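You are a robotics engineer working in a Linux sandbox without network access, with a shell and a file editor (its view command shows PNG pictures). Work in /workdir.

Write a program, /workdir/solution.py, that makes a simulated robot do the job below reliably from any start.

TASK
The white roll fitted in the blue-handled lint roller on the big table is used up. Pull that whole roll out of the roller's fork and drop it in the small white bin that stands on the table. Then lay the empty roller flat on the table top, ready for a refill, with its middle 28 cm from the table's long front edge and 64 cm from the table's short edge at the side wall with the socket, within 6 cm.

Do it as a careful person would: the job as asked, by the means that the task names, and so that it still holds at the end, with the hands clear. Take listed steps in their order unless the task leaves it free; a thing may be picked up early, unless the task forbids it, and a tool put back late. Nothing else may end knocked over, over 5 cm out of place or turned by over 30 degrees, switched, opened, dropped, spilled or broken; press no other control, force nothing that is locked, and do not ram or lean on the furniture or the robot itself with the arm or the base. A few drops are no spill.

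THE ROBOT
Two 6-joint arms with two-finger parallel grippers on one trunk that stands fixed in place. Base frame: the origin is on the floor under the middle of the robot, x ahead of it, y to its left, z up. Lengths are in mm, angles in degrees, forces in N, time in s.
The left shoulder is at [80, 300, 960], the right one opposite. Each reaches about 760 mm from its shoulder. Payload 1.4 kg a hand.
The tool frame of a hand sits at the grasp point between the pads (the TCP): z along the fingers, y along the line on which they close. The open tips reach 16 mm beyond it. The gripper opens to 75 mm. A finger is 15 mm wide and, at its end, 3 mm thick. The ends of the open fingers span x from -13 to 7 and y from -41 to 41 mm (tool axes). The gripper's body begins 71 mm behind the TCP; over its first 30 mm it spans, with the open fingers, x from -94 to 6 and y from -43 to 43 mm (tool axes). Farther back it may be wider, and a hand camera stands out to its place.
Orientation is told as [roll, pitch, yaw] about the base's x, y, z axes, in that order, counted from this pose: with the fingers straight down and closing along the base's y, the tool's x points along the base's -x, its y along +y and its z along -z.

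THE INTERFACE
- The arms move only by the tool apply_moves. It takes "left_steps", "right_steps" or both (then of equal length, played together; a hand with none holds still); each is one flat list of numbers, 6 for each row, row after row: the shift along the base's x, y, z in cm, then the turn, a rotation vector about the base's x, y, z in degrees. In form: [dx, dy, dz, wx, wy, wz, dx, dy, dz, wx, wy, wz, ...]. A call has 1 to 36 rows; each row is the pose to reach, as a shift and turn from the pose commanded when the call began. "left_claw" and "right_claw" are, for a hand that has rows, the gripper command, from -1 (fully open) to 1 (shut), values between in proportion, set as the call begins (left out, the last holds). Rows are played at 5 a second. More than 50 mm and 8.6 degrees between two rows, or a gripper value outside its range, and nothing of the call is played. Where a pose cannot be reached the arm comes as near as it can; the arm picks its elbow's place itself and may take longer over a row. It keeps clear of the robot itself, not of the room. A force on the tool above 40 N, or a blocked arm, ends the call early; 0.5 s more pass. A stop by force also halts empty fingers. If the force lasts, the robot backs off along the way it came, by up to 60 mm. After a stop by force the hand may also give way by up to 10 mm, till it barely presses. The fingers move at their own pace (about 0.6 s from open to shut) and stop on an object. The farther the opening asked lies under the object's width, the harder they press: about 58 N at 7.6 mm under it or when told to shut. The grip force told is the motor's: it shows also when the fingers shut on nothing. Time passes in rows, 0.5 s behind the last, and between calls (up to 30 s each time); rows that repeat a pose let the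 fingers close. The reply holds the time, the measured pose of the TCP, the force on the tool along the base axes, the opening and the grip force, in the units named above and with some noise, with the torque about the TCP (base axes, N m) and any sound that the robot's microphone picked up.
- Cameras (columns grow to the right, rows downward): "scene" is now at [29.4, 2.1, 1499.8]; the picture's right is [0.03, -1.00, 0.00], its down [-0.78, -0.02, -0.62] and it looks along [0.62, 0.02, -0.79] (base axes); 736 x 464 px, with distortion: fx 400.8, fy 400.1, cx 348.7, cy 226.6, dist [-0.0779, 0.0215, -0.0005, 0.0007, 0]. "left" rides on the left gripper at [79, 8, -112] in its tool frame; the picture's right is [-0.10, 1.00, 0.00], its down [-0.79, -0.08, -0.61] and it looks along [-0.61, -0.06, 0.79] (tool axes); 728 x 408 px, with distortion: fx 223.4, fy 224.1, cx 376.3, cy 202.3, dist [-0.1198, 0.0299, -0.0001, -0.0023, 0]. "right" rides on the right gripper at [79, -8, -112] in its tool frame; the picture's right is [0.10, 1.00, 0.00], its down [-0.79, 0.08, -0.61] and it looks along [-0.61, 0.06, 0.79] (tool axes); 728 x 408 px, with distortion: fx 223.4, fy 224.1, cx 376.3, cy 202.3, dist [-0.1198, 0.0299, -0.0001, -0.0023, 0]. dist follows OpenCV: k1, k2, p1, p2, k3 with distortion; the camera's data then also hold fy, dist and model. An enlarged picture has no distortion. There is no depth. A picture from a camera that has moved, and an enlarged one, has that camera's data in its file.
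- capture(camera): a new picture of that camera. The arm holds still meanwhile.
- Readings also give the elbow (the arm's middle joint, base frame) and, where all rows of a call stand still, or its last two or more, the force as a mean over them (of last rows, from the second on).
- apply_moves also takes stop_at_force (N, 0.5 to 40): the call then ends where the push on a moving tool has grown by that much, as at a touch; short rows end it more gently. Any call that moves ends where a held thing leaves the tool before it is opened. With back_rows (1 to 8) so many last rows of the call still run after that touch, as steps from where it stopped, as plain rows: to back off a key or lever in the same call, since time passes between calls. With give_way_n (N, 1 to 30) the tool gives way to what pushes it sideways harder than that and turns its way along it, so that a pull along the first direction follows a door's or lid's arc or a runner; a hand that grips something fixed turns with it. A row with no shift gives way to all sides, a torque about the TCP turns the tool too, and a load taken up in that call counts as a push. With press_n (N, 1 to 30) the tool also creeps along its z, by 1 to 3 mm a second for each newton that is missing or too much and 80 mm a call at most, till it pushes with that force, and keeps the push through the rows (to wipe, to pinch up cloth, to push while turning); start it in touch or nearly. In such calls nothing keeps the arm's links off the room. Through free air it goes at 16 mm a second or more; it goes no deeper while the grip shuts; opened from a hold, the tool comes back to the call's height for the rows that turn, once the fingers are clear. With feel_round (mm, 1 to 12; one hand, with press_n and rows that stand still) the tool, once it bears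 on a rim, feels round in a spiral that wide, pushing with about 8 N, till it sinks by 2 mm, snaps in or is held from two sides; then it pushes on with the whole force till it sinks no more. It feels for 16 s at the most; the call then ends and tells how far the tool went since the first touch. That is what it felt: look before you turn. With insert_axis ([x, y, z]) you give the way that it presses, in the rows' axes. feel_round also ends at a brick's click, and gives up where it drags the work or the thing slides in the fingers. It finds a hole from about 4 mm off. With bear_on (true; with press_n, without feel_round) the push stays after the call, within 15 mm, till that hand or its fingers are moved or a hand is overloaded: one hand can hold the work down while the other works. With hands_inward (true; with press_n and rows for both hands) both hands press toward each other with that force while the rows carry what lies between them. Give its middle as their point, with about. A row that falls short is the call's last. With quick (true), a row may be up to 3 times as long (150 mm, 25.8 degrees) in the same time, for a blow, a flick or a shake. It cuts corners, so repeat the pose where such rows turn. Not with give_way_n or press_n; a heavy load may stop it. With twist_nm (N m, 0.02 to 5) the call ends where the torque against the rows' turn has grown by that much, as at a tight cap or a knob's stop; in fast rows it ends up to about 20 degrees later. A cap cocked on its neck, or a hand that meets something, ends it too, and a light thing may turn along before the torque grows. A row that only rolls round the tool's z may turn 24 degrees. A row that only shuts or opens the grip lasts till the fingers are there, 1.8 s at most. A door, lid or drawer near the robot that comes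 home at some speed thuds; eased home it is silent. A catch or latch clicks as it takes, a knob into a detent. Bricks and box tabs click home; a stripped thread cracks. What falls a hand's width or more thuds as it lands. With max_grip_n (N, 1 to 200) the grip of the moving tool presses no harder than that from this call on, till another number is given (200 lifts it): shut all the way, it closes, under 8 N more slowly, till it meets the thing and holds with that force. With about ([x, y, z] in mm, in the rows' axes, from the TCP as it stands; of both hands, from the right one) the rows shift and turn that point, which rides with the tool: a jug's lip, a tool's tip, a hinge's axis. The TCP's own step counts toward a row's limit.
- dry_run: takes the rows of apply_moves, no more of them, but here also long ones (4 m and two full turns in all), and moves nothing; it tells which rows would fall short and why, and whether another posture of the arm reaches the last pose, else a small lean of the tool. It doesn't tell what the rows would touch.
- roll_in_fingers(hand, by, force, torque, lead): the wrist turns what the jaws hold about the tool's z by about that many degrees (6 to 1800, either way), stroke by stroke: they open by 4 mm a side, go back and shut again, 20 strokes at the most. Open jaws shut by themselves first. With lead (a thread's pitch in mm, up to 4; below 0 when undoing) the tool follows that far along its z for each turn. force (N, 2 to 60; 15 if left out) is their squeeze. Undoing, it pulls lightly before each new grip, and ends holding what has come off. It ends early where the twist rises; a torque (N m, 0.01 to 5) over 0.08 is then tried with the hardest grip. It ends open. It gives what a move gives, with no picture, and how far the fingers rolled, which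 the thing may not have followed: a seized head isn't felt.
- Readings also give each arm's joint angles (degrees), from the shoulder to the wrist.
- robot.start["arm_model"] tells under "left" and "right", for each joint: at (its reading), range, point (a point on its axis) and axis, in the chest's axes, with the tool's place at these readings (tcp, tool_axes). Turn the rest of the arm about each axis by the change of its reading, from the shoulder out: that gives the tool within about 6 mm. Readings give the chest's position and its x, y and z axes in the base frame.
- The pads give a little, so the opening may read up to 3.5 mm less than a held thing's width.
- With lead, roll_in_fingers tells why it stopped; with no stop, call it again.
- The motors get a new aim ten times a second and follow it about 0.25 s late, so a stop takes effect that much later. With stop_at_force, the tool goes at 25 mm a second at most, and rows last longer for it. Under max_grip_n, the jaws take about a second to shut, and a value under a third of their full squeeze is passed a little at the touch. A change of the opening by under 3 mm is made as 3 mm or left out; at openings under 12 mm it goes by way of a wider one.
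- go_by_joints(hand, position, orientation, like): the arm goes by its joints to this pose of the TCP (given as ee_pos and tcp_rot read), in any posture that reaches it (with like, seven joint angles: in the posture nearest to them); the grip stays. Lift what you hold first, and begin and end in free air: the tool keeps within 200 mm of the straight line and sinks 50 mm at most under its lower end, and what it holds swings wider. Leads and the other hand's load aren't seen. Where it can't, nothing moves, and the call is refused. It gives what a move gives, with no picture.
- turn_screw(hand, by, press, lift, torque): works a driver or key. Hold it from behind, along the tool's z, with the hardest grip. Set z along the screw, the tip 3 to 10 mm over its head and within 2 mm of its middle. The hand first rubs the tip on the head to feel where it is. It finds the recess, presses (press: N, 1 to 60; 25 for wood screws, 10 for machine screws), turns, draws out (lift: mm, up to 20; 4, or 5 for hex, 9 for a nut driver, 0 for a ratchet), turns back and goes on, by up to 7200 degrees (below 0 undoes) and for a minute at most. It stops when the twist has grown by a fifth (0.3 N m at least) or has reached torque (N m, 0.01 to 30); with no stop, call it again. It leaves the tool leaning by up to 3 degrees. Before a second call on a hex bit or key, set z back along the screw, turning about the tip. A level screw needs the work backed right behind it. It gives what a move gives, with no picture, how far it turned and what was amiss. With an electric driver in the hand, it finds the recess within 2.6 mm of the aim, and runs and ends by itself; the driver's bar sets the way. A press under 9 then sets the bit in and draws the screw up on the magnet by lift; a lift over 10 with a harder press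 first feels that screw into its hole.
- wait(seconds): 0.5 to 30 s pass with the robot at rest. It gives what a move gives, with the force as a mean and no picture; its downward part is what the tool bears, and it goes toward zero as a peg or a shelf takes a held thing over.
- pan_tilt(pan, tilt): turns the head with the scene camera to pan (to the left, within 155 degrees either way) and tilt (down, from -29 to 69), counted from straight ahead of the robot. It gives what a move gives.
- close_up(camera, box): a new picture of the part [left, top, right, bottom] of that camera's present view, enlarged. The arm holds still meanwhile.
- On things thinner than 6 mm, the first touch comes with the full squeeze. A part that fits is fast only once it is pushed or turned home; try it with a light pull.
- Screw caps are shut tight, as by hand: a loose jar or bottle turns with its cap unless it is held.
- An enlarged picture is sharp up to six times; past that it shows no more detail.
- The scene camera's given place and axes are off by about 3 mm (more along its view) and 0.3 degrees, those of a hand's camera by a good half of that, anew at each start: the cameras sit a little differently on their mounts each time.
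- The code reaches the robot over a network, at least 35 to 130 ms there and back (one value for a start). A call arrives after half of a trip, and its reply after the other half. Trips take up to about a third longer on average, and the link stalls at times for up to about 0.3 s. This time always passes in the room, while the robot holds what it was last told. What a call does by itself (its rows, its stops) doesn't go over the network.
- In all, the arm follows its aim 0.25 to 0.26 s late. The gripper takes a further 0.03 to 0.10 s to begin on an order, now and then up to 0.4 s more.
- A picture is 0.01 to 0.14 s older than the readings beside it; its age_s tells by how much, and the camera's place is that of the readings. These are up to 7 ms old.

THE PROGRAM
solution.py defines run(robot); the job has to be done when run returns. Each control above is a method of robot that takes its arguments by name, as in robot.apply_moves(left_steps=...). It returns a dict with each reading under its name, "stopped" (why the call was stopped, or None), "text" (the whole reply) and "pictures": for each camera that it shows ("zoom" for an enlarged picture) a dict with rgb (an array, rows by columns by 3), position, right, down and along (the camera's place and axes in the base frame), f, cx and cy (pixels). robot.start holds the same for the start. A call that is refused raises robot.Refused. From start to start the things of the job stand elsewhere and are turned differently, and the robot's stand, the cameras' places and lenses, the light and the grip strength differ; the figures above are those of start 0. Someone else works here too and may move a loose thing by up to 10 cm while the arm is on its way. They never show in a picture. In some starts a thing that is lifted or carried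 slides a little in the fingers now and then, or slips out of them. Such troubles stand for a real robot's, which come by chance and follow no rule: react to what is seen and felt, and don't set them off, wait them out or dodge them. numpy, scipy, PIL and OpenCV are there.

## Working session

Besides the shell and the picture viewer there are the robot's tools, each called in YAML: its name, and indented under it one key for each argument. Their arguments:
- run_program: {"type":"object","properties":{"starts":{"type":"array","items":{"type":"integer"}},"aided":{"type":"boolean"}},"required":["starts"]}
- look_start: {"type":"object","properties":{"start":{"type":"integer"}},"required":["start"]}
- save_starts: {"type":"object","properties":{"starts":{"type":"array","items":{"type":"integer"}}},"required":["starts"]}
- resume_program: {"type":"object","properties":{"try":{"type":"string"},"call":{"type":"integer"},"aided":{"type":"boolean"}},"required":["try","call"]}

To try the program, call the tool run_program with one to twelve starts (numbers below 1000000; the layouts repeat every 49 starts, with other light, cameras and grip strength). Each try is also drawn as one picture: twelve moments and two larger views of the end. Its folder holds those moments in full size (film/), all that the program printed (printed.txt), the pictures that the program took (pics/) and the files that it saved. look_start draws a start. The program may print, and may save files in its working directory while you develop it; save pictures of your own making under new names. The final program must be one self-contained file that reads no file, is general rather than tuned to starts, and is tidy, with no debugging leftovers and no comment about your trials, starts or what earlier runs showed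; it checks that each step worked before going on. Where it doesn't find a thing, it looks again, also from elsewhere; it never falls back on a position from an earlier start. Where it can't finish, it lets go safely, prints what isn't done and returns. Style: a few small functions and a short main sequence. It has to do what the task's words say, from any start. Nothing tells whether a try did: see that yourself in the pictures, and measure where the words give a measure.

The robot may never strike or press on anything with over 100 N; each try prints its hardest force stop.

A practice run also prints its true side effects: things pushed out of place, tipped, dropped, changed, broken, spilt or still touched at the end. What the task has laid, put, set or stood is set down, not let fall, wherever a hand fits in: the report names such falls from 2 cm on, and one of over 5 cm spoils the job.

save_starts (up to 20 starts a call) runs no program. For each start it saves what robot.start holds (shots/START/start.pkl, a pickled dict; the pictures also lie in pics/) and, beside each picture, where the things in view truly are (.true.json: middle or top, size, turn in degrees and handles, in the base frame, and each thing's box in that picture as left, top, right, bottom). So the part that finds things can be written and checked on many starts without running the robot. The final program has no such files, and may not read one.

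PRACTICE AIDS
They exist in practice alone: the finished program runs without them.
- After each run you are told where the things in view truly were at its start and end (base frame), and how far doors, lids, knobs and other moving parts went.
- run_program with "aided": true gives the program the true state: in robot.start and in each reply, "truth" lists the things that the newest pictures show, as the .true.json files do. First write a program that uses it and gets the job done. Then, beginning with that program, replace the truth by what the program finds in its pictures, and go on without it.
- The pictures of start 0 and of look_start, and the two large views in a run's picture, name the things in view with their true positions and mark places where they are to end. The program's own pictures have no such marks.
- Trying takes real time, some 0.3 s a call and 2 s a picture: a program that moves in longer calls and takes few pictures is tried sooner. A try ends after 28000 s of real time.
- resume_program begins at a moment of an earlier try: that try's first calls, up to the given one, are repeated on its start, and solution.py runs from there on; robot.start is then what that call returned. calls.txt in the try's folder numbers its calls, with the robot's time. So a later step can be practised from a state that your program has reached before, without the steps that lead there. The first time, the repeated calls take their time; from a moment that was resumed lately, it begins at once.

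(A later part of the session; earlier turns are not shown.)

```bash
cd /workdir && for s in 0 3 16; do echo "== $s"; f=runs/017_start$s/log.txt; grep -E "touch_down|heard|stopped|!!" $f | cut -c1-160; awk '/>> approach \[.right/{f=1} /<< pull_roll/{f=0} f' $f | grep -E "#.* r " | awk '{print}' | tail -14 | cut -c1-150; awk '/>> bin_roll/{f=1} /<< bin_roll/{f=0} f' $f | grep -E " T |find_bin|#.* r " | cut -c1-170; done 2>&1 | head -120
```

```text
== 0
<< touch_down -4.5 0.0s
<< touch_down 6.9 0.0s
<< touch_down -0.7 0.0s
<< touch_down 1.6 0.0s
  #88 103.5 r 2 [ 3.4  5.5 11.9  1.8 -1.   0.2] -> [416.1 111.5 825.2] [ 27.7  -4.3 -24. ] F [-7.4 -7.5 -4.1] gap 38.8  ['heard: pop']
<< touch_down 1.2 0.0s
<< touch_down 0.1 0.0s
  #71 86.7 r 1 [ 0.3  0.9 -1.9  0.1  0.3 -0.1] -> [402.9  93.2 806.6] [ 23.4  -4.2 -24.2] F [-2.8 -2.8  1. ] gap 53.0  
  #72 87.5 r 1 [ 1.   1.6 -3.9  0.   0.   0. ] -> [403.7  94.6 803.4] [ 23.4  -4.2 -24.2] F [-4.  -3.9  0.4] gap 53.0  
  #73 88.3 r 1 [ 1.   1.6 -3.9  0.   0.   0. ] -> [405.2  96.8 800.3] [ 23.6  -4.2 -24.2] F [-0.5 -2.   1.7] gap 53.0  
  #74 89.0 r 1 [ 1.   1.6 -3.9  0.   0.   0. ] -> [405.9  98.  795.2] [ 23.4  -4.1 -24.2] F [-3.7 -4.3  0.8] gap 53.0  
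  #75 89.8 r 1 [ 1.   1.6 -3.9  0.   0.   0. ] -> [406.7  99.8 793.7] [ 23.5  -4.1 -24.2] F [-4.9 -5.6  1.5] gap 53.0  
  #76 90.6 r 1 [ 1.   1.6 -3.9  0.   0.   0. ] -> [407.   99.6 792.9] [ 23.1  -4.  -24.2] F [-8.1 -8.4  4. ] gap 53.0  
  #77 91.4 r 1 [-2.5 -3.9  9.7  0.   0.   0. ] -> [407.2  99.6 794.2] [ 23.2  -4.  -24.2] F [5.  4.3 1.1] gap 53.0  
  #78 93.2 r 5 [0. 0. 0. 0. 0. 0.] -> [406.1  98.6 793.2] [ 23.  -4. -24.] F [ 2.3  2.2 -0.6] gap 39.3  
  #80 95.8 r 4 [ 9.1 10.8 20.   3.  -2.1  0.2] -> [407.1  98.9 794.1] [ 23.1  -4.2 -24. ] F [-0.5 -1.5 -3. ] gap 39.3  
  #82 97.7 r 2 [ 4.1  6.2 11.1  1.8 -1.   0.1] -> [407.8  98.5 794.4] [ 23.2  -4.3 -23.9] F [-4.9 -3.6 -5.5] gap 39.1  
  #84 99.7 r 2 [ 3.9  6.  11.4  1.8 -1.   0.1] -> [407.7  99.  795.5] [ 23.3  -4.4 -23.9] F [-2.2 -1.  -8.8] gap 38.9  
  #86 101.7 r 2 [ 3.7  5.7 11.7  1.8 -1.   0.1] -> [407.9  99.1 795.7] [ 23.4  -4.5 -23.8] F [-1.  -1.7 -8.6] gap 38.9  
  #88 103.5 r 2 [ 3.4  5.5 11.9  1.8 -1.   0.2] -> [416.1 111.5 825.2] [ 27.7  -4.3 -24. ] F [-7.4 -7.5 -4.1] gap 38.8  ['heard: pop']
  #89 105.0 r 5 [-43.1 -87.9   2.6 -10.8   6.2  -0.7] -> [385.6  48.6 857.2] [ 22.5  -3.7 -24.1] F [ 5.4  5.5 -0.8] gap 38.8  
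  #96 123.9 r 17 [ 129.  -211.8  131.6  -21.4  -69.6   22.4] -> [ 513.3 -163.4  994.1] [  1.3 -74.4  18.8] F [-0.6 -0.3  2.6] gap 38.2  
      T ('roller', [435.0, 158.0, 768.0], 160.0, 4) ('roll', [520.0, -162.0, 980.0], -160.0, 98) ('bin', [547.0, -147.0, 820.0], 25.0, 0)
<< find_bin [ 562. -146.] 0.0s
  #98 125.2 r 3 [49.6 15.7 -4.3 -0.1 -0.7 -0.1] -> [ 561.7 -150.7  989.3] [ -0.1 -75.   19.8] F [-2.5 -0.2  0.9] gap 38.2  
  #99 126.6 r 4 [  1.2   3.  -79.5   0.    0.    0.3] -> [ 566.4 -146.9  912.3] [ -0.2 -75.3  20.1] F [-1.7 -1.3  3.2] gap 38.2  
  #100 127.4 r 1 [-2.8 -0.6 -2.  -0.   0.2  0.1] -> [ 563.1 -147.8  908.7] [ -0.1 -75.1  20.1] F [1.8 0.5 1. ] gap 38.2  
      T ('roller', [435.0, 158.0, 768.0], 160.0, 4) ('roll', [570.0, -149.0, 895.0], -160.0, 98) ('bin', [547.0, -147.0, 820.0], 25.0, 0)
  #102 129.3 r 5 [0. 0. 0. 0. 0. 0.] -> [ 562.9 -147.6  908.6] [  0.  -75.1  20.1] F [-0.2 -0.3  2. ] gap 53.4  
  #103 130.7 r 4 [ 0.  0. 80.  0.  0.  0.] -> [ 563.  -148.   979.9] [  0.1 -74.7  20. ] F [ 0.4 -0.4 -3.2] gap 53.4  
== 3
<< touch_down 2.2 0.0s
<< touch_down -1.2 0.0s
<< touch_down 3.4 0.0s
<< touch_down 1.5 0.0s
  #84 97.8 r 2 [ 2.5  6.2  9.4  1.8 -0.6  0.1] -> [289.1 125.7 826.4] [ 26.9  -5.3 -17.4] F [ 3.   1.3 -1.4] gap 38.4  ['heard: pop']
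<< touch_down 4.3 0.0s
<< touch_down 0.3 0.0s
  #67 81.9 r 1 [ 2.   1.8 -1.5  0.2  0.2  0.2] -> [275.6 100.5 806.1] [ 21.5  -5.1 -17.2] F [-3.6 -7.2  2.2] gap 53.0  
  #68 82.7 r 1 [ 0.8  1.5 -3.9  0.   0.   0. ] -> [276.6 101.7 801.7] [ 21.3  -5.1 -17.2] F [-2.3 -3.1  0.7] gap 53.0  
  #69 83.4 r 1 [ 0.8  1.5 -3.9  0.   0.   0. ] -> [277.4 102.6 798.2] [ 21.2  -5.1 -17.2] F [-2.1 -2.6  1.5] gap 53.0  
  #70 84.2 r 1 [ 0.8  1.5 -3.9  0.   0.   0. ] -> [278.6 105.1 794.1] [ 21.3  -5.1 -17.2] F [-1.3 -2.4  1.7] gap 53.0  
  #71 85.0 r 1 [ 0.8  1.5 -3.9  0.   0.   0. ] -> [279.3 105.7 792.4] [ 21.3  -5.1 -17.2] F [-3.8 -4.9  3.1] gap 53.0  
  #72 85.8 r 1 [ 0.8  1.5 -3.9  0.   0.   0. ] -> [279.4 105.9 791.9] [ 20.9  -5.  -17.2] F [-3.2 -5.7  5.3] gap 53.0  
  #73 86.6 r 1 [-2.1 -3.8  9.9  0.   0.   0. ] -> [279.2 106.1 793. ] [ 21.   -5.  -17.1] F [ 4.2  4.2 -1.4] gap 53.0  
  #74 88.3 r 5 [0. 0. 0. 0. 0. 0.] -> [277.3 101.6 790.1] [ 19.9  -5.1 -16.9] F [ 1.7  1.4 -0.6] gap 38.4  
  #76 90.5 r 2 [ 2.9  8.5 12.9  2.1 -0.7  0.3] -> [278.2 101.6 790.7] [ 20.1  -5.2 -16.8] F [-0.3 -1.7 -3. ] gap 38.4  
  #78 92.3 r 2 [ 2.8  6.8  8.7  1.8 -0.6  0.1] -> [278.5 102.2 791.3] [ 20.2  -5.3 -16.8] F [ 2.6  3.1 -5.1] gap 38.4  
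  #80 94.0 r 2 [ 2.7  6.6  8.9  1.8 -0.6  0.1] -> [279.  102.  791.7] [ 20.2  -5.3 -16.9] F [ 0.8 -0.9 -7.1] gap 38.4  
  #82 95.9 r 2 [ 2.6  6.4  9.1  1.8 -0.6  0.1] -> [278.9 102.5 792.3] [ 20.3  -5.4 -16.8] F [  4.1   5.  -10.9] gap 38.4  
  #84 97.8 r 2 [ 2.5  6.2  9.4  1.8 -0.6  0.1] -> [289.1 125.7 826.4] [ 26.9  -5.3 -17.4] F [ 3.   1.3 -1.4] gap 38.4  ['heard: pop']
  #85 99.4 r 5 [-34.3 -92.   17.4 -10.8   3.6  -0.4] -> [256.2  50.5 857.3] [ 19.7  -4.6 -16.7] F [ 4.5  6.  -1.8] gap 38.4  
  #91 117.0 r 17 [ 244.3 -224.3  134.7  -14.4  -69.7   18.4] -> [ 501.  -175.6  993. ] [  0.4 -74.1  19.5] F [-1.1  0.   1.3] gap 38.2  
      T ('roller', [309.0, 154.0, 768.0], 163.0, 4) ('roll', [507.0, -176.0, 980.0], -168.0, 104) ('bin', [551.0, -153.0, 820.0], 100.0, 0)
<< find_bin [ 550. -158.] 0.0s
  #93 118.3 r 3 [49.9 17.9 -3.2  0.2 -0.9  0.1] -> [ 548.5 -158.1  984.9] [  0.1 -74.9  20.2] F [-6.6 -2.  -1.1] gap 38.2  
  #94 119.1 r 1 [ 2.   0.4  3.9  0.  -0.1 -0.2] -> [ 552.7 -157.9  992.2] [ -0.3 -75.6  20.5] F [-0.9  0.2 -0.9] gap 38.2  
  #95 120.4 r 4 [ -1.8   0.2 -82.4  -0.1   0.6  -0.2] -> [ 554.1 -157.   915.1] [ -0.5 -75.3  20.4] F [0.2 0.2 2.7] gap 38.2  
  #96 121.2 r 1 [-2.5 -0.5 -4.2  0.   0.3  0.1] -> [ 551.7 -157.8  910.5] [ -0.4 -75.   20.3] F [1.2 0.4 1.6] gap 38.2  
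      T ('roller', [309.0, 154.0, 768.0], 163.0, 4) ('roll', [558.0, -161.0, 898.0], -168.0, 103) ('bin', [551.0, -153.0, 820.0], 100.0, 0)
  #98 123.1 r 5 [0. 0. 0. 0. 0. 0.] -> [ 551.7 -157.8  910.5] [ -0.3 -74.9  20.3] F [-1.3 -1.2  1.4] gap 53.4  
  #99 124.5 r 4 [ 0.  0. 80.  0.  0.  0.] -> [ 550.3 -157.6  981.8] [ -0.1 -74.2  20.1] F [ 2.3 -0.9 -2.9] gap 53.4  
== 16
<< touch_down -0.8 0.0s
<< touch_down -4.3 0.0s
<< touch_down -2.3 0.0s
<< touch_down -1.8 0.0s
  #90 101.8 r 2 [ 0.3  3.3  8.4  1.2 -0.   0. ] -> [366.5 100.5 823.9] [25.3  0.4 16.8] F [ 0.2 -0.5 -1.3] gap 38.2  ['heard: pop']
<< touch_down 0.2 0.0s
<< touch_down 1.0 0.0s
  #73 85.3 r 1 [-0.5  1.5 -4.   0.   0.   0. ] -> [364.4  82.2 800.8] [20.1  1.6 16.6] F [-3.4 -3.1  0.6] gap 53.0  
  #74 86.0 r 1 [-0.5  1.5 -4.   0.   0.   0. ] -> [364.3  83.3 796.7] [20.1  1.6 16.7] F [-3.5 -5.1  0.7] gap 53.0  
  #75 86.8 r 1 [-0.5  1.5 -4.   0.   0.   0. ] -> [363.7  84.3 793.2] [20.1  1.6 16.7] F [-3.7 -5.2  0.7] gap 53.0  
  #76 87.5 r 1 [-0.5  1.5 -4.   0.   0.   0. ] -> [362.6  85.9 788.9] [20.   1.8 16.8] F [-5.4 -4.4  0.9] gap 53.0  
  #77 88.2 r 1 [-0.5  1.5 -4.   0.   0.   0. ] -> [363.   86.8 787.9] [20.1  1.7 16.7] F [-5.6 -6.2  2.2] gap 53.0  
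  #78 89.0 r 1 [-0.5  1.5 -4.   0.   0.   0. ] -> [363.1  87.1 787.9] [20.   1.9 16.5] F [ 0.1 -1.1  3.1] gap 53.0  
  #79 89.7 r 1 [ 1.3 -3.8 10.   0.   0.   0. ] -> [363.5  86.7 788.4] [20.   1.8 16.5] F [2.  0.9 0.6] gap 53.0  
  #80 91.5 r 5 [0. 0. 0. 0. 0. 0.] -> [363.2  86.9 788.3] [20.   1.9 16.5] F [ 0.  -0.7  0.6] gap 38.2  
  #82 94.2 r 3 [ 1.3  7.6 18.2  2.7  0.2 -0.2] -> [363.7  86.6 789.2] [20.1  1.9 16.4] F [-5.6 -6.  -3.7] gap 38.2  
  #84 96.2 r 2 [ 0.6  3.6  8.1  1.2 -0.  -0. ] -> [364.2  86.9 789.6] [20.2  1.8 16.4] F [ 0.7  0.3 -4.9] gap 38.2  
  #86 98.0 r 2 [ 0.5  3.5  8.2  1.2 -0.  -0. ] -> [364.4  87.3 790.2] [20.2  1.8 16.4] F [ 1.2  0.4 -7.7] gap 38.2  
  #88 100.0 r 2 [ 0.4  3.4  8.3  1.2 -0.   0. ] -> [364.2  87.5 790.1] [20.2  1.8 16.4] F [-6.1 -5.3 -8.5] gap 38.2  
  #90 101.8 r 2 [ 0.3  3.3  8.4  1.2 -0.   0. ] -> [366.5 100.5 823.9] [25.3  0.4 16.8] F [ 0.2 -0.5 -1.3] gap 38.2  ['heard: pop']
  #91 103.2 r 4 [ 15.3 -73.3  21.   -7.2   0.2   0.1] -> [380.4  36.9 849.8] [19.9  2.8 16.4] F [ 8.7  6.4 -2.6] gap 38.2  
  #97 118.5 r 18 [  79.9 -190.3  140.4    9.8  -66.1   -7.8] -> [ 460.7 -154.5  993.1] [ 12.8 -63.1  12.3] F [2.9 1.7 1.2] gap 38.2  
  #98 120.3 r 6 [  6.4 -33.5  -3.9  -1.1 -11.1  -4. ] -> [ 466.6 -188.4  994.3] [  1.2 -74.5  19. ] F [-1.6 -0.3  1.7] gap 38.0  
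      T ('roller', [339.0, 152.0, 768.0], -161.0, 4) ('roll', [471.0, -187.0, 988.0], -153.0, 83) ('bin', [508.0, -170.0, 820.0], -35.0, 0)
<< find_bin [ 514. -170.] 0.0s
  #100 121.5 r 3 [48.3 16.7 -4.5 -0.1 -0.6 -0.2] -> [ 511.8 -174.5  983.8] [  0.6 -74.2  19.5] F [-4.7 -1.8  0.3] gap 38.0  
  #101 122.2 r 1 [ 2.5  2.3  4.8  0.1 -0.6 -0.1] -> [ 515.7 -171.5  990. ] [ -0.8 -75.2  20.4] F [-2.9 -1.9 -2.4] gap 38.0  
  #102 123.6 r 4 [ -0.8  -0.2 -80.2   0.1   0.3   0.4] -> [ 517.5 -170.2  916.2] [ -0.7 -75.6  20.6] F [-1.  -1.1  3.3] gap 38.0  
  #103 124.3 r 1 [-2.  -1.2 -5.1 -0.   0.5  0.1] -> [ 515.4 -171.1  910.8] [  0.  -75.2  20.3] F [-0.2  0.4  3.8] gap 38.0  
      T ('roller', [339.0, 152.0, 768.0], -161.0, 4) ('roll', [520.0, -170.0, 906.0], -153.0, 84) ('bin', [508.0, -170.0, 820.0], -35.0, 0)
  #105 126.1 r 5 [0. 0. 0. 0. 0. 0.] -> [ 515.4 -171.2  910.9] [  0.1 -75.2  20.2] F [-1.5  1.   0.6] gap 53.0  
  #106 127.5 r 4 [ 0.  0. 80.  0.  0.  0.] -> [ 515.1 -171.4  982.4] [  0.2 -74.7  20. ] F [-0.9 -0.6 -4.9] gap 53.0  
```

```bash
cd /workdir && ls && cat build.sh && wc -l src/*.py && cat src/a_kin.py
```

```text
build.sh
exp_cal.py
lg.sh
lib0.py
mos.py
ov.py
pics
runs
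shots
solution.py
src
start0
t1.py
t2.py
t3.py
t4.py
t5.py
tab.py
util.py
v
#!/bin/bash
cd /workdir
python3 - "$1" <<'PY'
import sys
parts=[open(f'src/{n}.py').read().strip('\n') for n in ('a_kin','b_see','c_plan','d_act')]
text='\n\n\n'.join(parts)+'\n'
if sys.argv[1]!='final': text+=open('src/z_debug.py').read()
open('solution.py','w').write(text)
compile(text,'solution.py','exec')
print(len(text.split('\n')),'lines')
PY
  131 src/a_kin.py
  245 src/b_see.py
  181 src/c_plan.py
  220 src/d_act.py
   58 src/z_debug.py
  835 total
"""Pull the used roll out of the lint roller, drop it in the bin, lay the empty roller at its place.

Lengths are in mm, angles in degrees, forces in N. Poses are 4x4 matrices in the base frame;
the geometry functions also take stacks of them. The roller's own frame lies on the table under
the middle of the axle, with x along the handle and z up.
"""
import itertools
from collections import namedtuple

import cv2
import numpy as np
from scipy import ndimage
from scipy.optimize import least_squares
from scipy.spatial.transform import Rotation

# ---------------------------------------------------------------- the job and its things

FROM_FRONT, FROM_SIDE = 280.0, 640.0
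TABLE_Z = 760.0
BIN_HEIGHT, BIN_FOOT, BIN_RIM = 120.0, 48.0, 61.0
ROLL_RADIUS, ROLL_HALF = 19.0, 50.0
ROLLER_MIDDLE = np.array([73.0, 0.0, 0.0])
HANDLE_WIDTHS, ROLL_WIDTHS = (12.0, 23.0), (30.0, 44.0)
WORK_CENTRE = np.array([450.0, 60.0])
HOLDER, PULLER = "left", "right"


class Trouble(Exception):
    """A step did not work; the scene has to be looked at again."""


# ---------------------------------------------------------------- poses and the arms' build

ARM_AXIS = {"left": np.array([60.0, 300.0, 960.0]), "right": np.array([60.0, -300.0, 960.0])}
SHOULDER, UPPER_ARM, FOREARM, WRIST = 20.0, 264.0, 252.2, 74.0
ELBOW_STRAIGHT = 13.74
TCP_OFFSET = np.array([44.0, 0.0, 166.3])
JOINT_LOW = np.array([-140.0, -60.0, 22.0, -88.0, -88.0, -118.0])
JOINT_HIGH = np.array([140.0, 118.0, 160.0, 88.0, 88.0, 118.0])
JOINT_STIFFNESS = np.array([80.0, 80.0, 80.0, 10.0, 10.0, 10.0]) * 1000  # N mm per radian
UP = np.array([0.0, 0.0, 1.0])
DOWN = np.diag([-1.0, 1.0, -1.0, 1.0])


def shift(x=0.0, y=0.0, z=0.0):
    offset = np.stack(np.broadcast_arrays(x, y, z), -1)
    pose = np.tile(np.eye(4), offset.shape[:-1] + (1, 1))
    pose[..., :3, 3] = offset
    return pose


def turn(axis, angle):
    angle = np.radians(angle)
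    i, j = {"x": (1, 2), "y": (2, 0), "z": (0, 1)}[axis]
    pose = np.tile(np.eye(4), np.shape(angle) + (1, 1))
    pose[..., i, i] = pose[..., j, j] = np.cos(angle)
    pose[..., j, i], pose[..., i, j] = np.sin(angle), -np.sin(angle)
    return pose


def on_table(x, y, angle):
    return shift(x, y, TABLE_Z) @ turn("z", angle)


def heading(pose):
    return np.degrees(np.arctan2(pose[..., 1, 0], pose[..., 0, 0]))


def place(pose, points):
    """Points given in the frame of a pose, in the base frame."""
    points = np.asarray(points, float)
    if points.ndim == 1:
        return pose[..., :3, :3] @ points + pose[..., :3, 3]
    return points @ np.swapaxes(pose[..., :3, :3], -1, -2) + pose[..., None, :3, 3]


def difference(start, end):
    """The shift and the rotation vector, in the base's axes, that lead from one pose to another."""
    spin = Rotation.from_matrix(end[:3, :3] @ start[:3, :3].T).as_rotvec(degrees=True)
    return np.concatenate([end[:3, 3] - start[:3, 3], spin])


def moved(pose, change):
    result = shift(*change[:3]) @ pose
    result[:3, :3] = Rotation.from_rotvec(change[3:], degrees=True).as_matrix() @ pose[:3, :3]
    return result


def links(side, joints):
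    """The frames of the elbow, of the wrist's two links and of the tool."""
    swing, lean, bend, pitch, yaw, roll = np.moveaxis(joints, -1, 0)
    elbow = (shift(*ARM_AXIS[side]) @ turn("z", swing) @ shift(x=SHOULDER) @ turn("y", lean)
             @ shift(z=UPPER_ARM) @ turn("y", bend - ELBOW_STRAIGHT))
    wrist = elbow @ shift(z=FOREARM) @ turn("y", pitch + ELBOW_STRAIGHT - 180) @ shift(z=-WRIST)
    tool = wrist @ turn("x", yaw) @ turn("z", roll) @ DOWN @ shift(*TCP_OFFSET)
    return elbow, wrist, tool


def tool_pose(side, joints):
    return links(side, joints)[2]


def joints_for(side, tool):
    """The elbow-up joint angles for a tool pose; beyond the arm's reach the elbow is straight."""
    wrist = place(tool, -TCP_OFFSET) - ARM_AXIS[side]
    swing = np.degrees(np.arctan2(wrist[..., 1], wrist[..., 0]))
    m = turn("z", -swing) @ tool @ DOWN
    tip = np.arctan2(m[..., 0, 2], m[..., 2, 2])
    out = np.hypot(wrist[..., 0], wrist[..., 1]) - SHOULDER + WRIST * np.sin(tip)
    up = wrist[..., 2] + WRIST * np.cos(tip)
    bend = np.arccos(np.clip((out**2 + up**2 - UPPER_ARM**2 - FOREARM**2)
                             / (2 * UPPER_ARM * FOREARM), -1, 1))
    lean = np.arctan2(out, up) - np.arctan2(FOREARM * np.sin(bend), UPPER_ARM + FOREARM * np.cos(bend))
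    bend = bend + np.radians(ELBOW_STRAIGHT)
    angles = [lean, bend, tip + np.pi - lean - bend, -np.arcsin(np.clip(m[..., 1, 2], -1, 1)),
              np.arctan2(m[..., 1, 0], m[..., 1, 1])]
    return np.stack([swing] + [np.degrees(a) for a in angles], -1)


def joint_room(joints):
    """Degrees left to the nearest joint limit."""
    return np.minimum(joints - JOINT_LOW, JOINT_HIGH - joints).min(-1)


def pushing(side, tool, force):
    """The pose to command so that the soft arm stays at a pose and pushes straight up (down if < 0)."""
    joints = joints_for(side, tool)
    lever = (tool_pose(side, joints + 0.01 * np.eye(6))[:, 2, 3] - tool_pose(side, joints)[2, 3]) / np.radians(0.01)
    return tool_pose(side, joints + np.degrees(lever * force / JOINT_STIFFNESS))
```

```bash
cd /workdir && cat src/b_see.py
```

```text
# ---------------------------------------------------------------- seeing

CELL = 2.0
GRID = np.stack(np.meshgrid(np.arange(210.0, 1200.0, CELL), np.arange(-700.0, 500.0, CELL), indexing="ij"), -1)

# Middle line of the blue frame: x, y, half width. Its height falls from the axle to the tail.
YOKE = np.array([[11.5, 56.6, 4.3], [18.4, 55.7, 4.3], [25.4, 53.4, 4.3], [31.2, 49.3, 4.3],
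                 [36.4, 43.6, 4.3], [39.6, 36.5, 4.3], [42.3, 28.5, 4.3], [43.6, 20.5, 4.3]])
HANDLE = np.array([[x, 0, np.interp(x, [62, 92, 132], [8, 7.6, 9.3])] for x in range(64, 129, 8)])
TAIL = np.array([[148.4, -1, 4.7], [148.4, 1, 4.7]])  # the bridge behind the hanging hole
BARS = [YOKE, YOKE * [1, -1, 1], HANDLE, TAIL]
OUTLINE = np.vstack(BARS)
ALONG = np.vstack([np.gradient(bar[:, :2], axis=0) for bar in BARS])
AXLE_HEIGHT = {True: 18.7, False: 9.5}  # with and without the roll
TAIL_X, TAIL_HEIGHT = 148.0, 5.0

# The roller as balls: x, y, z, radius.
FRAME_BALLS = np.array([[x, y, 12, r] for x, y, r in [*OUTLINE[1::2], (140, 0, 10), (0, 55, 9), (0, -55, 9)]])
ROLL_BALLS = np.array([[0, y, ROLL_RADIUS, ROLL_RADIUS + 2] for y in (-40, -14, 14, 40)])
FOOTPRINT = {False: FRAME_BALLS, True: np.vstack([FRAME_BALLS, ROLL_BALLS])}

Roller = namedtuple("Roller", "pose loaded")
Scene = namedtuple("Scene", "roller bin goal bare raised")


def bin_radius(height):
    return np.interp(height, [0, BIN_HEIGHT], [BIN_FOOT, BIN_RIM])


def pixels(picture, points):
    """Where points appear in a picture; far outside it for those out of view."""
    ray = np.asarray(points, float) - picture["position"]
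    depth = np.maximum(ray @ picture["along"], 1e-6)
    x, y = ray @ picture["right"] / depth, ray @ picture["down"] / depth
    k1, k2, p1, p2, k3 = picture.get("dist", np.zeros(5))
    rr = np.minimum(x * x + y * y, 6.0)
    gain = 1 + rr * (k1 + rr * (k2 + rr * k3))
    x, y = x * gain + 2 * p1 * x * y + p2 * (rr + 2 * x * x), y * gain + p1 * (rr + 2 * y * y) + 2 * p2 * x * y
    uv = np.stack([picture["cx"] + picture["f"] * x, picture["cy"] + picture.get("fy", picture["f"]) * y], -1)
    return np.clip(uv, -1e4, 1e4)


def colours(picture, uv):
    """Logarithmic colours at a 2-D array of pixels; NaN outside the picture."""
    image = np.log(cv2.GaussianBlur(picture["rgb"].astype(np.float32), (0, 0), 0.7) + 4)
    return cv2.remap(image, uv.astype(np.float32), None, cv2.INTER_LINEAR,
                     borderMode=cv2.BORDER_CONSTANT, borderValue=(np.nan,) * 3)


def top_view(picture, height, grid=GRID):
    """The picture laid onto a level plane at this height over the table."""
    return colours(picture, pixels(picture, np.dstack([grid, np.full(grid.shape[:2], TABLE_Z + height)])))


def wood_colour(picture, centre, reach):
    """The table's colour, as the commonest one around a place."""
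    steps = np.linspace(-reach, reach, 40)
    view = top_view(picture, 0, np.stack(np.meshgrid(steps, steps), -1) + centre[:2]).reshape(-1, 3)
    view = view[~np.isnan(view[:, 0])]
    if len(view) < 100:
        raise Trouble("the table is out of view")
    view = view[view[:, 1] > np.percentile(view[:, 1], 30)]
    blueness = view[:, 2] - view[:, 1]
    return np.median(view[blueness <= np.percentile(blueness, 50)], axis=0)


def tints(view, wood):
    """Lightness, redness and blueness against the wood, which cancels light and colour cast."""
    red, green, blue = np.moveaxis(view - wood, -1, 0)
    return green, red - green, blue - green


def is_wood(view, wood):
    light, red, blue = tints(cv2.GaussianBlur(view, (0, 0), 1.0), wood)
    return (light > -1.0) & (light < 0.35) & (np.abs(red) < 0.13) & (blue < 0.13) & (blue > -0.2)


def blue_share(view, wood):
    _, red, blue = tints(view, wood)
    return np.nan_to_num(np.clip(np.minimum(-red, blue) / 0.36, 0, 1.3))


def is_white(view, wood):
    light, red, blue = tints(view, wood)
    return (light > 0.5) & (np.abs(red) < 0.15) & (blue > 0.12)


def find_corner(picture, wood):
    """The table's front corner at the side wall: x runs along the front edge to it, y into the table."""
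    view = top_view(picture, 0)
    labels, _ = ndimage.label(ndimage.binary_opening(is_wood(view, wood), iterations=2))
    areas = np.bincount(labels.ravel())
    top = (areas[labels] * CELL**2 > 4000) & (labels > 0)
    seen = ndimage.binary_erosion(~np.isnan(view[..., 0]), iterations=6)
    border = GRID[top & ~ndimage.binary_erosion(top) & seen]
    if len(border) < 300:
        return None
    reach = turn("z", np.arange(360))[:, :2, 0] @ border.T
    outmost = np.percentile(reach, 98, axis=1)
    on_edge = np.abs(reach - outmost[:, None] + 3) < 8
    length = on_edge.sum(1)
    angle = np.argmax(np.roll(length, 90) * length * (np.roll(outmost, 90) < 0))
    side, front = border[on_edge[angle]], border[on_edge[angle - 90]]
    if min(len(side), len(front)) < 80:
        return None

    def off_edges(corner):
        axes = turn("z", corner[2])[:2, :2]
        return np.concatenate([(side - corner[:2]) @ axes[:, 0], (front - corner[:2]) @ axes[:, 1]])

    corner = least_squares(off_edges, [*side.mean(0), angle], loss="soft_l1").x
    beyond = side + 30 * turn("z", corner[2])[:2, 0]
    light, _, blue = tints(top_view(picture, 0, beyond[None]), wood)
    return on_table(*corner) if np.mean((light > -0.75) & (blue > 0.3)) > 0.6 else None


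def find_bin(picture, wood, near=None):
    """The middle of the bin's foot, from the light ring of its rim; near a place, part of the ring will do."""
    light, red, blue = tints(top_view(picture, BIN_HEIGHT), wood)
    pale = (light > 0.2) & (np.abs(red) < 0.12) & (blue > 0.08) & (blue < 0.3)
    light = np.nan_to_num(light)
    votes = np.zeros(light.shape)
    directions = turn("z", np.arange(0, 360, 10))[:, :2, 0]
    for direction in directions:
        rim, outside = (np.rint(-direction * r / CELL).astype(int) for r in (BIN_RIM - 3, BIN_RIM + 3))
        step = np.roll(light, rim, (0, 1)) - np.roll(light, outside, (0, 1))
        votes += np.roll(pale, rim, (0, 1)) * np.clip(step / 0.3, 0, 1) / len(directions)
    votes = ndimage.gaussian_filter(votes, 1.0)
    if near is not None:
        votes *= np.where(np.linalg.norm(GRID - near, axis=-1) < 125, 1.35, 0)
    best = np.unravel_index(np.argmax(votes), votes.shape)
    return GRID[best] if votes[best] > 0.48 else None


def best_match(evidence, inside, outside):
    """Score and pose at which a pattern's inner points lie on the evidence and its outer ones off it."""
    size = int(np.linalg.norm(np.vstack([inside, outside]), axis=1).max() / CELL) + 2
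    best = (-1.0, None)
    for angle in range(0, 360, 5):
        kernel = np.zeros((2 * size + 1,) * 2, np.float32)
        for points, sign in ((inside, 1), (outside, -1)):
            cells = np.rint(points @ turn("z", angle)[:2, :2].T / CELL).astype(int) + size
            np.add.at(kernel, tuple(cells.T), sign / len(points))
        score = cv2.filter2D(evidence.astype(np.float32), -1, kernel, borderType=cv2.BORDER_CONSTANT)
        cell = np.unravel_index(np.argmax(score), score.shape)
        if score[cell] > best[0]:
            best = (score[cell], on_table(*GRID[cell], angle))
    return best


def spot_roller(picture, wood):
    """The roller's rough pose, or None."""
    across = ALONG[:, ::-1] * [1, -1] / np.linalg.norm(ALONG, axis=1, keepdims=True) * (OUTLINE[:, 2:] + 8)
    middle = OUTLINE[:, :2] - ROLLER_MIDDLE[:2]
    score, pose = best_match(blue_share(top_view(picture, 12), wood), middle,
                             np.vstack([middle + across, middle - across]))
    return pose @ shift(*-ROLLER_MIDDLE) if score > 0.4 else None


def frame_line(loaded):
    height = np.interp(OUTLINE[:, 0], [0, TAIL_X], [AXLE_HEIGHT[loaded], TAIL_HEIGHT])
    return np.column_stack([OUTLINE[:, :2], height])


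def bar_middles(picture, wood, pose, loaded, reach):
    """Scan across the frame's bars: which points were found, their pixels and the scans' directions."""
    line = frame_line(loaded)
    points = place(pose, line)
    uv = pixels(picture, points)
    tangent = pixels(picture, place(pose, line + 0.1 * np.pad(ALONG, ((0, 0), (0, 1))))) - uv
    normal = tangent[:, ::-1] * [1, -1] / (np.linalg.norm(tangent, axis=1, keepdims=True) + 1e-9)
    normal *= picture["f"] / np.maximum((points - picture["position"]) @ picture["along"], 30)[:, None]
    steps = np.arange(-reach - 14, reach + 14, 0.25)
    blue = blue_share(colours(picture, uv[:, None] + steps[:, None] * normal[:, None]), wood)
    blue = ndimage.gaussian_filter1d(blue, 2)
    blue = blue > np.maximum(0.45, 0.58 * blue.max(1, keepdims=True))
    found, offsets = [], []
    for i, row in enumerate(ndimage.binary_closing(blue, np.ones((1, 15), bool))):
        edges = steps[np.flatnonzero(np.diff(row, prepend=False, append=False)).clip(max=len(steps) - 1)]
        runs = [(a + b) / 2 for a, b in edges.reshape(-1, 2)
                if 0.7 < (b - a) / (2 * OUTLINE[i, 2]) < 1.6 and abs(a + b) / 2 < reach]
        if runs:
            found.append(i)
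            offsets.append(min(runs, key=abs))
    return found, uv[found] + np.array(offsets)[:, None] * normal[found], normal[found]


def fit_roller(picture, guess, loaded, spread, start=None):
    """Fit the frame to a picture; spread is how far each of the guess's six numbers may be off."""
    wood = wood_colour(picture, place(guess, ROLLER_MIDDLE), 110)
    change = np.zeros(6) if start is None else difference(guess, start)
    for reach in (9, 6, 3):
        found, seen, normal = bar_middles(picture, wood, moved(guess, change), loaded, reach)
        if len(found) < 7:
            return None

        def misfit(change):
            gap = pixels(picture, place(moved(guess, change), frame_line(loaded)[found])) - seen
            across = (gap * normal).sum(1) / (normal**2).sum(1)
            return np.concatenate([np.arcsinh(across / 0.6), change / spread])

        fit = least_squares(misfit, change)
        change = fit.x
    return moved(guess, change) if np.sum(np.abs(fit.fun[:len(found)]) < 1.4) >= 8 else None


def sight_roller(picture, guess, loaded, doubt):
    """The roller's pose as a hand's camera sees it, which takes in that arm's own errors; or None."""
    steps = np.linspace(-3, 3, 31) * doubt
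    offsets = np.array(list(itertools.product(steps, steps, (-0.6 * doubt, 0, 0.6 * doubt))))
    tries = shift(*offsets.T) @ guess
    view = colours(picture, pixels(picture, place(tries, frame_line(loaded))))
    score = blue_share(view, wood_colour(picture, place(guess, ROLLER_MIDDLE), 110)).clip(max=0.8).mean(1)
    start = tries[np.argmax(score - 0.01 * np.linalg.norm(offsets, axis=1) / doubt)]
    return fit_roller(picture, guess, loaded, doubt * np.array([1, 1, 0.5, 0.25, 0.25, 0.25]), start)


def holds_roll(picture, wood, pose):
    """Whether the white roll is in the fork."""
    top = np.array([[[x, y, 2 * ROLL_RADIUS - 3] for y in range(-40, 41, 8)] for x in (-6, 0, 6)])
    return bool(is_white(colours(picture, pixels(picture, place(pose, top))), wood).mean() > 0.8)


def distance_to(mask):
    return ndimage.distance_transform_edt(~mask) * CELL


def map_table(picture, wood, roller, bin_at):
    """Maps of the distance to the nearest spot that is not bare table, and to the nearest raised thing."""
    view = top_view(picture, 0)
    local = place(np.linalg.inv(roller.pose), np.dstack([GRID, np.full(GRID.shape[:2], TABLE_Z)]))
    known = np.linalg.norm(GRID - bin_at, axis=-1) < BIN_FOOT + 28
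    for x, y, _, radius in FOOTPRINT[roller.loaded]:
        known |= np.hypot(local[..., 0] - x, local[..., 1] - y) < radius + 26
    eye = picture["position"] - [0, 0, TABLE_Z]
    hidden = np.zeros_like(known)
    for height in np.linspace(0, BIN_HEIGHT, 9):
        scale = eye[2] / (eye[2] - height)
        hidden |= np.linalg.norm(GRID - eye[:2] - (bin_at - eye[:2]) * scale, axis=-1) < bin_radius(height) * scale
    covered = ndimage.binary_opening(~is_wood(view, wood) & ~known, iterations=2)
    light, red, _ = tints(view, wood)
    raised = ndimage.binary_opening((light > 0.3) & (red < 0.1) & covered & (distance_to(hidden) > 8), iterations=2)
    return distance_to(covered | hidden), distance_to(raised)
```

```bash
cd /workdir && cat src/c_plan.py
```

```text
# ---------------------------------------------------------------- planning

# The arm as balls (x, y, z, radius) in the frames of the elbow, the wrist and the tool.
ELBOW_BALLS = np.array([[10, 0, z, 42] for z in (60, 120, 180, 240)])
WRIST_BALLS = np.array([[0, 0, 0, 40], [70, 0, 10, 42], [30, 0, 50, 42]])
HAND_BALLS = np.array(
    [[x, y * sign, z, r] for sign in (1, -1) for x, y, z, r in
     [(-3, 20, 4, 10), (-12, 22, -22, 18), (-12, 28, -60, 22), (-45, 28, -60, 22), (-76, 26, -72, 20)]]
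    + [[-44, 0, -95, 48], [-44, 0, -130, 36], [30, 0, -118, 18], [79, 0, -112, 26]])
HELD_ROLL_BALLS = np.array([[x, 0, 7, ROLL_RADIUS + 2] for x in (-45, 0, 45)])
RAISED_HEIGHT = 52.0
HOVER, LIFT = 80.0, 24.0
JOINT_STEP = np.array([3.5, 3.5, 4.0, 5.5, 5.5, 5.5])
PARK = {"left": np.array([45.0, 15, 95, 60, 0, 0]), "right": np.array([-45.0, 15, 95, 60, 0, 0])}

Carry = namedtuple("Carry", "side grasp path")


def handle_grasp(x, camera_turn, tilt):
    """The tool's pose in the roller's frame, with the fingertips on the table beside the handle."""
    return shift(x, 0, 7 * abs(np.sin(np.radians(tilt)))) @ turn("z", camera_turn) @ turn("y", -tilt) @ DOWN @ shift(z=-16)


def roll_grasp(camera_turn, lean):
    """The tool's pose in the roller's frame, round the roll and leaning away from the handle."""
    return shift(z=ROLL_RADIUS) @ turn("y", -lean) @ turn("z", camera_turn) @ DOWN @ shift(z=-7)


HOLD_GRASP = handle_grasp(70, 180, 37)
PULL_GRASP = roll_grasp(-90, 20)
PULL_WAY = np.array([-0.4, 0.0, 1.0])  # the puller comes down on a slant, clear of the holder
CARRY_GRASPS = [handle_grasp(70, 180, 0), handle_grasp(68, 180, 30), handle_grasp(70, 0, 0), handle_grasp(78, 0, 30)]
FRAME_GRASPS = CARRY_GRASPS + [handle_grasp(125, 180, 0), handle_grasp(125, 180, 35), handle_grasp(125, 0, -32)]


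def carried(pose, balls):
    centres = place(pose, balls[:, :3])
    return np.concatenate([centres, np.broadcast_to(balls[:, 3:], centres.shape[:-1] + (1,))], -1)


def arm_balls(side, joints, load=HELD_ROLL_BALLS[:0]):
    sets = (ELBOW_BALLS, WRIST_BALLS, np.vstack([HAND_BALLS, load]))
    return np.concatenate([carried(frame, balls) for frame, balls in zip(links(side, joints), sets)], -2)


def map_value(table_map, balls):
    cells = np.rint((balls[..., :2] - GRID[0, 0]) / CELL).astype(int)
    return table_map[cells[..., 0].clip(0, len(GRID) - 1), cells[..., 1].clip(0, GRID.shape[1] - 1)]


def room_gap(scene, balls):
    """The least gap between balls and the bin or the raised things on the table."""
    height, radius = balls[..., 2] - TABLE_Z, balls[..., 3]
    beside = np.linalg.norm(balls[..., :2] - scene.bin, axis=-1) - bin_radius(height)
    to_bin = np.hypot(beside.clip(0), (height - BIN_HEIGHT).clip(0))
    to_things = np.hypot(map_value(scene.raised, balls), (height - RAISED_HEIGHT).clip(0))
    return (np.minimum(to_bin, to_things) - radius).min(-1)


def ball_gaps(one, other):
    distance = np.linalg.norm(one[..., :, None, :3] - other[..., None, :, :3], axis=-1)
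    return distance - one[..., :, None, 3] - other[..., None, :, 3]


def arm_ease(scene, side, tool, heights=(0, HOVER / 2, HOVER)):
    """How freely an arm takes poses and those above them: its least gap, a degree of joint room as 3 mm."""
    ease = np.inf
    for height in heights:
        joints = joints_for(side, shift(z=height) @ tool)
        ease = np.minimum(ease, np.minimum(3 * joint_room(joints), room_gap(scene, arm_balls(side, joints))))
    return ease


def lying_ease(scene, poses):
    """How freely the roller lies at poses on the bare table."""
    balls = carried(poses, FOOTPRINT[scene.roller.loaded])
    return np.minimum((map_value(scene.bare, balls) - balls[..., 3]).min(-1), room_gap(scene, balls))


def pull_ease(scene, poses):
    """How freely both arms can pull the roll out with the roller at these poses."""
    holder, puller = (arm_balls(side, joints_for(side, poses @ grasp))
                      for side, grasp in ((HOLDER, HOLD_GRASP), (PULLER, PULL_GRASP)))
    gaps = ball_gaps(holder, puller)
    gaps[..., -len(HAND_BALLS):, -len(HAND_BALLS):] = np.inf  # the two grasps keep the hands apart
    off_goal = np.linalg.norm(place(poses, ROLLER_MIDDLE)[..., :2] - scene.goal, axis=-1)
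    return np.min([arm_ease(scene, HOLDER, poses @ HOLD_GRASP), arm_ease(scene, PULLER, poses @ PULL_GRASP),
                   gaps.min((-1, -2)), lying_ease(scene, poses) + 15, off_goal - 60], axis=0)


def roller_poses(xs, ys, angles):
    """Poses with the roller's middle at all these places and headings."""
    return on_table(*np.array(list(itertools.product(xs, ys, angles))).T) @ shift(*-ROLLER_MIDDLE)


def carry_path(scene, side, grasp, target):
    """The freest low path for the gripped roller, straight or bowed: its ease and the roller's poses."""
    ends = np.array([scene.roller.pose, target])
    joints = joints_for(side, ends @ grasp)
    by_wrist = np.diff(joints[:, 0] + joints[:, 5])[0]
    spin = (np.diff(heading(ends))[0] - by_wrist + 180) % 360 - 180 + by_wrist
    start, end = place(ends, ROLLER_MIDDLE)[:, :2]
    count = int(max(np.linalg.norm(end - start) / 15, abs(spin) / 6, 8)) + 1
    share = np.linspace(0, 1, count)[:, None]
    bows = np.array([(0, 0), *(r * turn("z", a)[:2, 0] for r in (40, 80, 130) for a in range(0, 360, 45))])
    track = start + share * (end - start) + np.sin(np.pi * share) * bows[:, None]
    paths = on_table(track[..., 0], track[..., 1], heading(ends[0]) + share[:, 0] * spin) @ shift(*-ROLLER_MIDDLE)
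    ease = np.minimum(arm_ease(scene, side, paths @ grasp, [LIFT]), lying_ease(scene, paths) + 20)
    ease = np.minimum(ease, room_gap(scene, carried(paths, FOOTPRINT[scene.roller.loaded]))).min(1)
    best = np.argmax(np.minimum(ease, 30) - 0.02 * np.linalg.norm(bows, axis=1))
    return ease[best], paths[best]


def plan_carry(scene, targets, worth, grasps, enough):
    """The best one-handed move of the roller to one of the targets, each worth so much ease; or None."""
    targets, worth = targets[worth > 0], worth[worth > 0]
    change = np.linalg.inv(scene.roller.pose) @ targets
    effort = np.abs(heading(change)) / 90 + np.linalg.norm(change[:, :2, 3], axis=1) / 200
    options = []
    for side, (rank, grasp) in itertools.product(ARM_AXIS, enumerate(grasps)):
        at_start = arm_ease(scene, side, scene.roller.pose @ grasp)
        if at_start > 0:
            ease = np.minimum(np.minimum(worth, arm_ease(scene, side, targets @ grasp)), min(at_start + 10, enough))
            cost = effort + 0.5 * rank
            options += [(ease[i], cost[i], side, grasp, targets[i]) for i in np.argsort(cost - ease)[:12]]
    best, best_score = None, -np.inf
    for ease, cost, side, grasp, target in sorted(options, key=lambda o: o[1] - o[0]):
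        if ease > 0 and ease - cost > best_score:
            on_way, path = carry_path(scene, side, grasp, target)
            if on_way > 0 and min(ease, on_way + 10) - cost > best_score:
                best, best_score = Carry(side, grasp, path), min(ease, on_way + 10) - cost
    return best


def plan_to_work_place(scene):
    """A move that brings the roller to where both hands can work on it."""
    targets = roller_poses(np.arange(280, 521, 15), np.arange(-30, 241, 15), np.arange(70, 161, 10))
    return plan_carry(scene, targets, pull_ease(scene, targets), CARRY_GRASPS, 40)


def plan_to_goal(scene):
    """A move that lays the roller as near to its place as the bin and the arms' reach allow."""
    steps = np.arange(-48, 49, 8)
    targets = roller_poses(scene.goal[0] + steps, scene.goal[1] + steps, np.arange(0, 360, 10))
    off_goal = np.linalg.norm(place(targets, ROLLER_MIDDLE)[:, :2] - scene.goal, axis=1)
    worth = np.minimum(lying_ease(scene, targets), 0.5 * (58 - off_goal))
    return plan_carry(scene, targets, worth, FRAME_GRASPS, 30)


def plan_travel(scene, side, start, end, other_arm, load):
    """Joint angles for a free move that keeps over the table's things and off the other arm."""
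    best, best_score = None, -np.inf
    for rises in itertools.product((0, 8, 16, 26), repeat=2):
        vias = [q + [0, -rise, 0, min(rise, max(JOINT_HIGH[3] - 4 - q[3], 0)), 0, 0] for q, rise in zip((start, end), rises)]
        corners = [start, *vias, end]
        legs = [np.linspace(a, b, int(np.ceil(np.max(np.abs(b - a) / JOINT_STEP))) + 1)[1:]
                for a, b in zip(corners, corners[1:])]
        path = np.vstack([start, *legs])
        gap = np.inf
        if scene:
            balls = arm_balls(side, path, load)
            over_table = (balls[..., 2] - balls[..., 3]).min(-1) - TABLE_Z - 30
            gap = np.min([room_gap(scene, balls), ball_gaps(balls, other_arm).min((-1, -2)), over_table], axis=0)
            gap = (np.minimum(gap, 45) - min(gap[0], gap[-1], 45)).min()
        score = min(gap, 0) - 0.15 * sum(rises)
        if score > best_score:
            best, best_score = path, score
    return best


def plan_drop(scene, side):
    """Poses with the roll nearly upright: short of the bin, over it, and in its mouth; or None."""
    azimuth, tilt = np.array(list(itertools.product(range(-120, 121, 10), (55, 65, 75)))).T
    mouth = shift(*scene.bin, TABLE_Z + BIN_HEIGHT + 28) @ turn("z", azimuth)
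    hand = turn("y", -tilt) @ DOWN @ shift(z=-7)
    lead = 0.6 * ROLL_HALF * np.cos(np.radians(tilt))
    poses = np.array([mouth @ shift(lead - back, 0, up) @ hand for back, up in ((50, 85), (0, 80), (0, 0))])
    joints = joints_for(side, poses)
    room = joint_room(joints).min(0)
    best = np.argmax(np.minimum(room, 15) + 0.2 * tilt - 0.05 * np.abs(joints[-1, :, 4]))
    return poses[:, best] if room[best] > 0 else None
```

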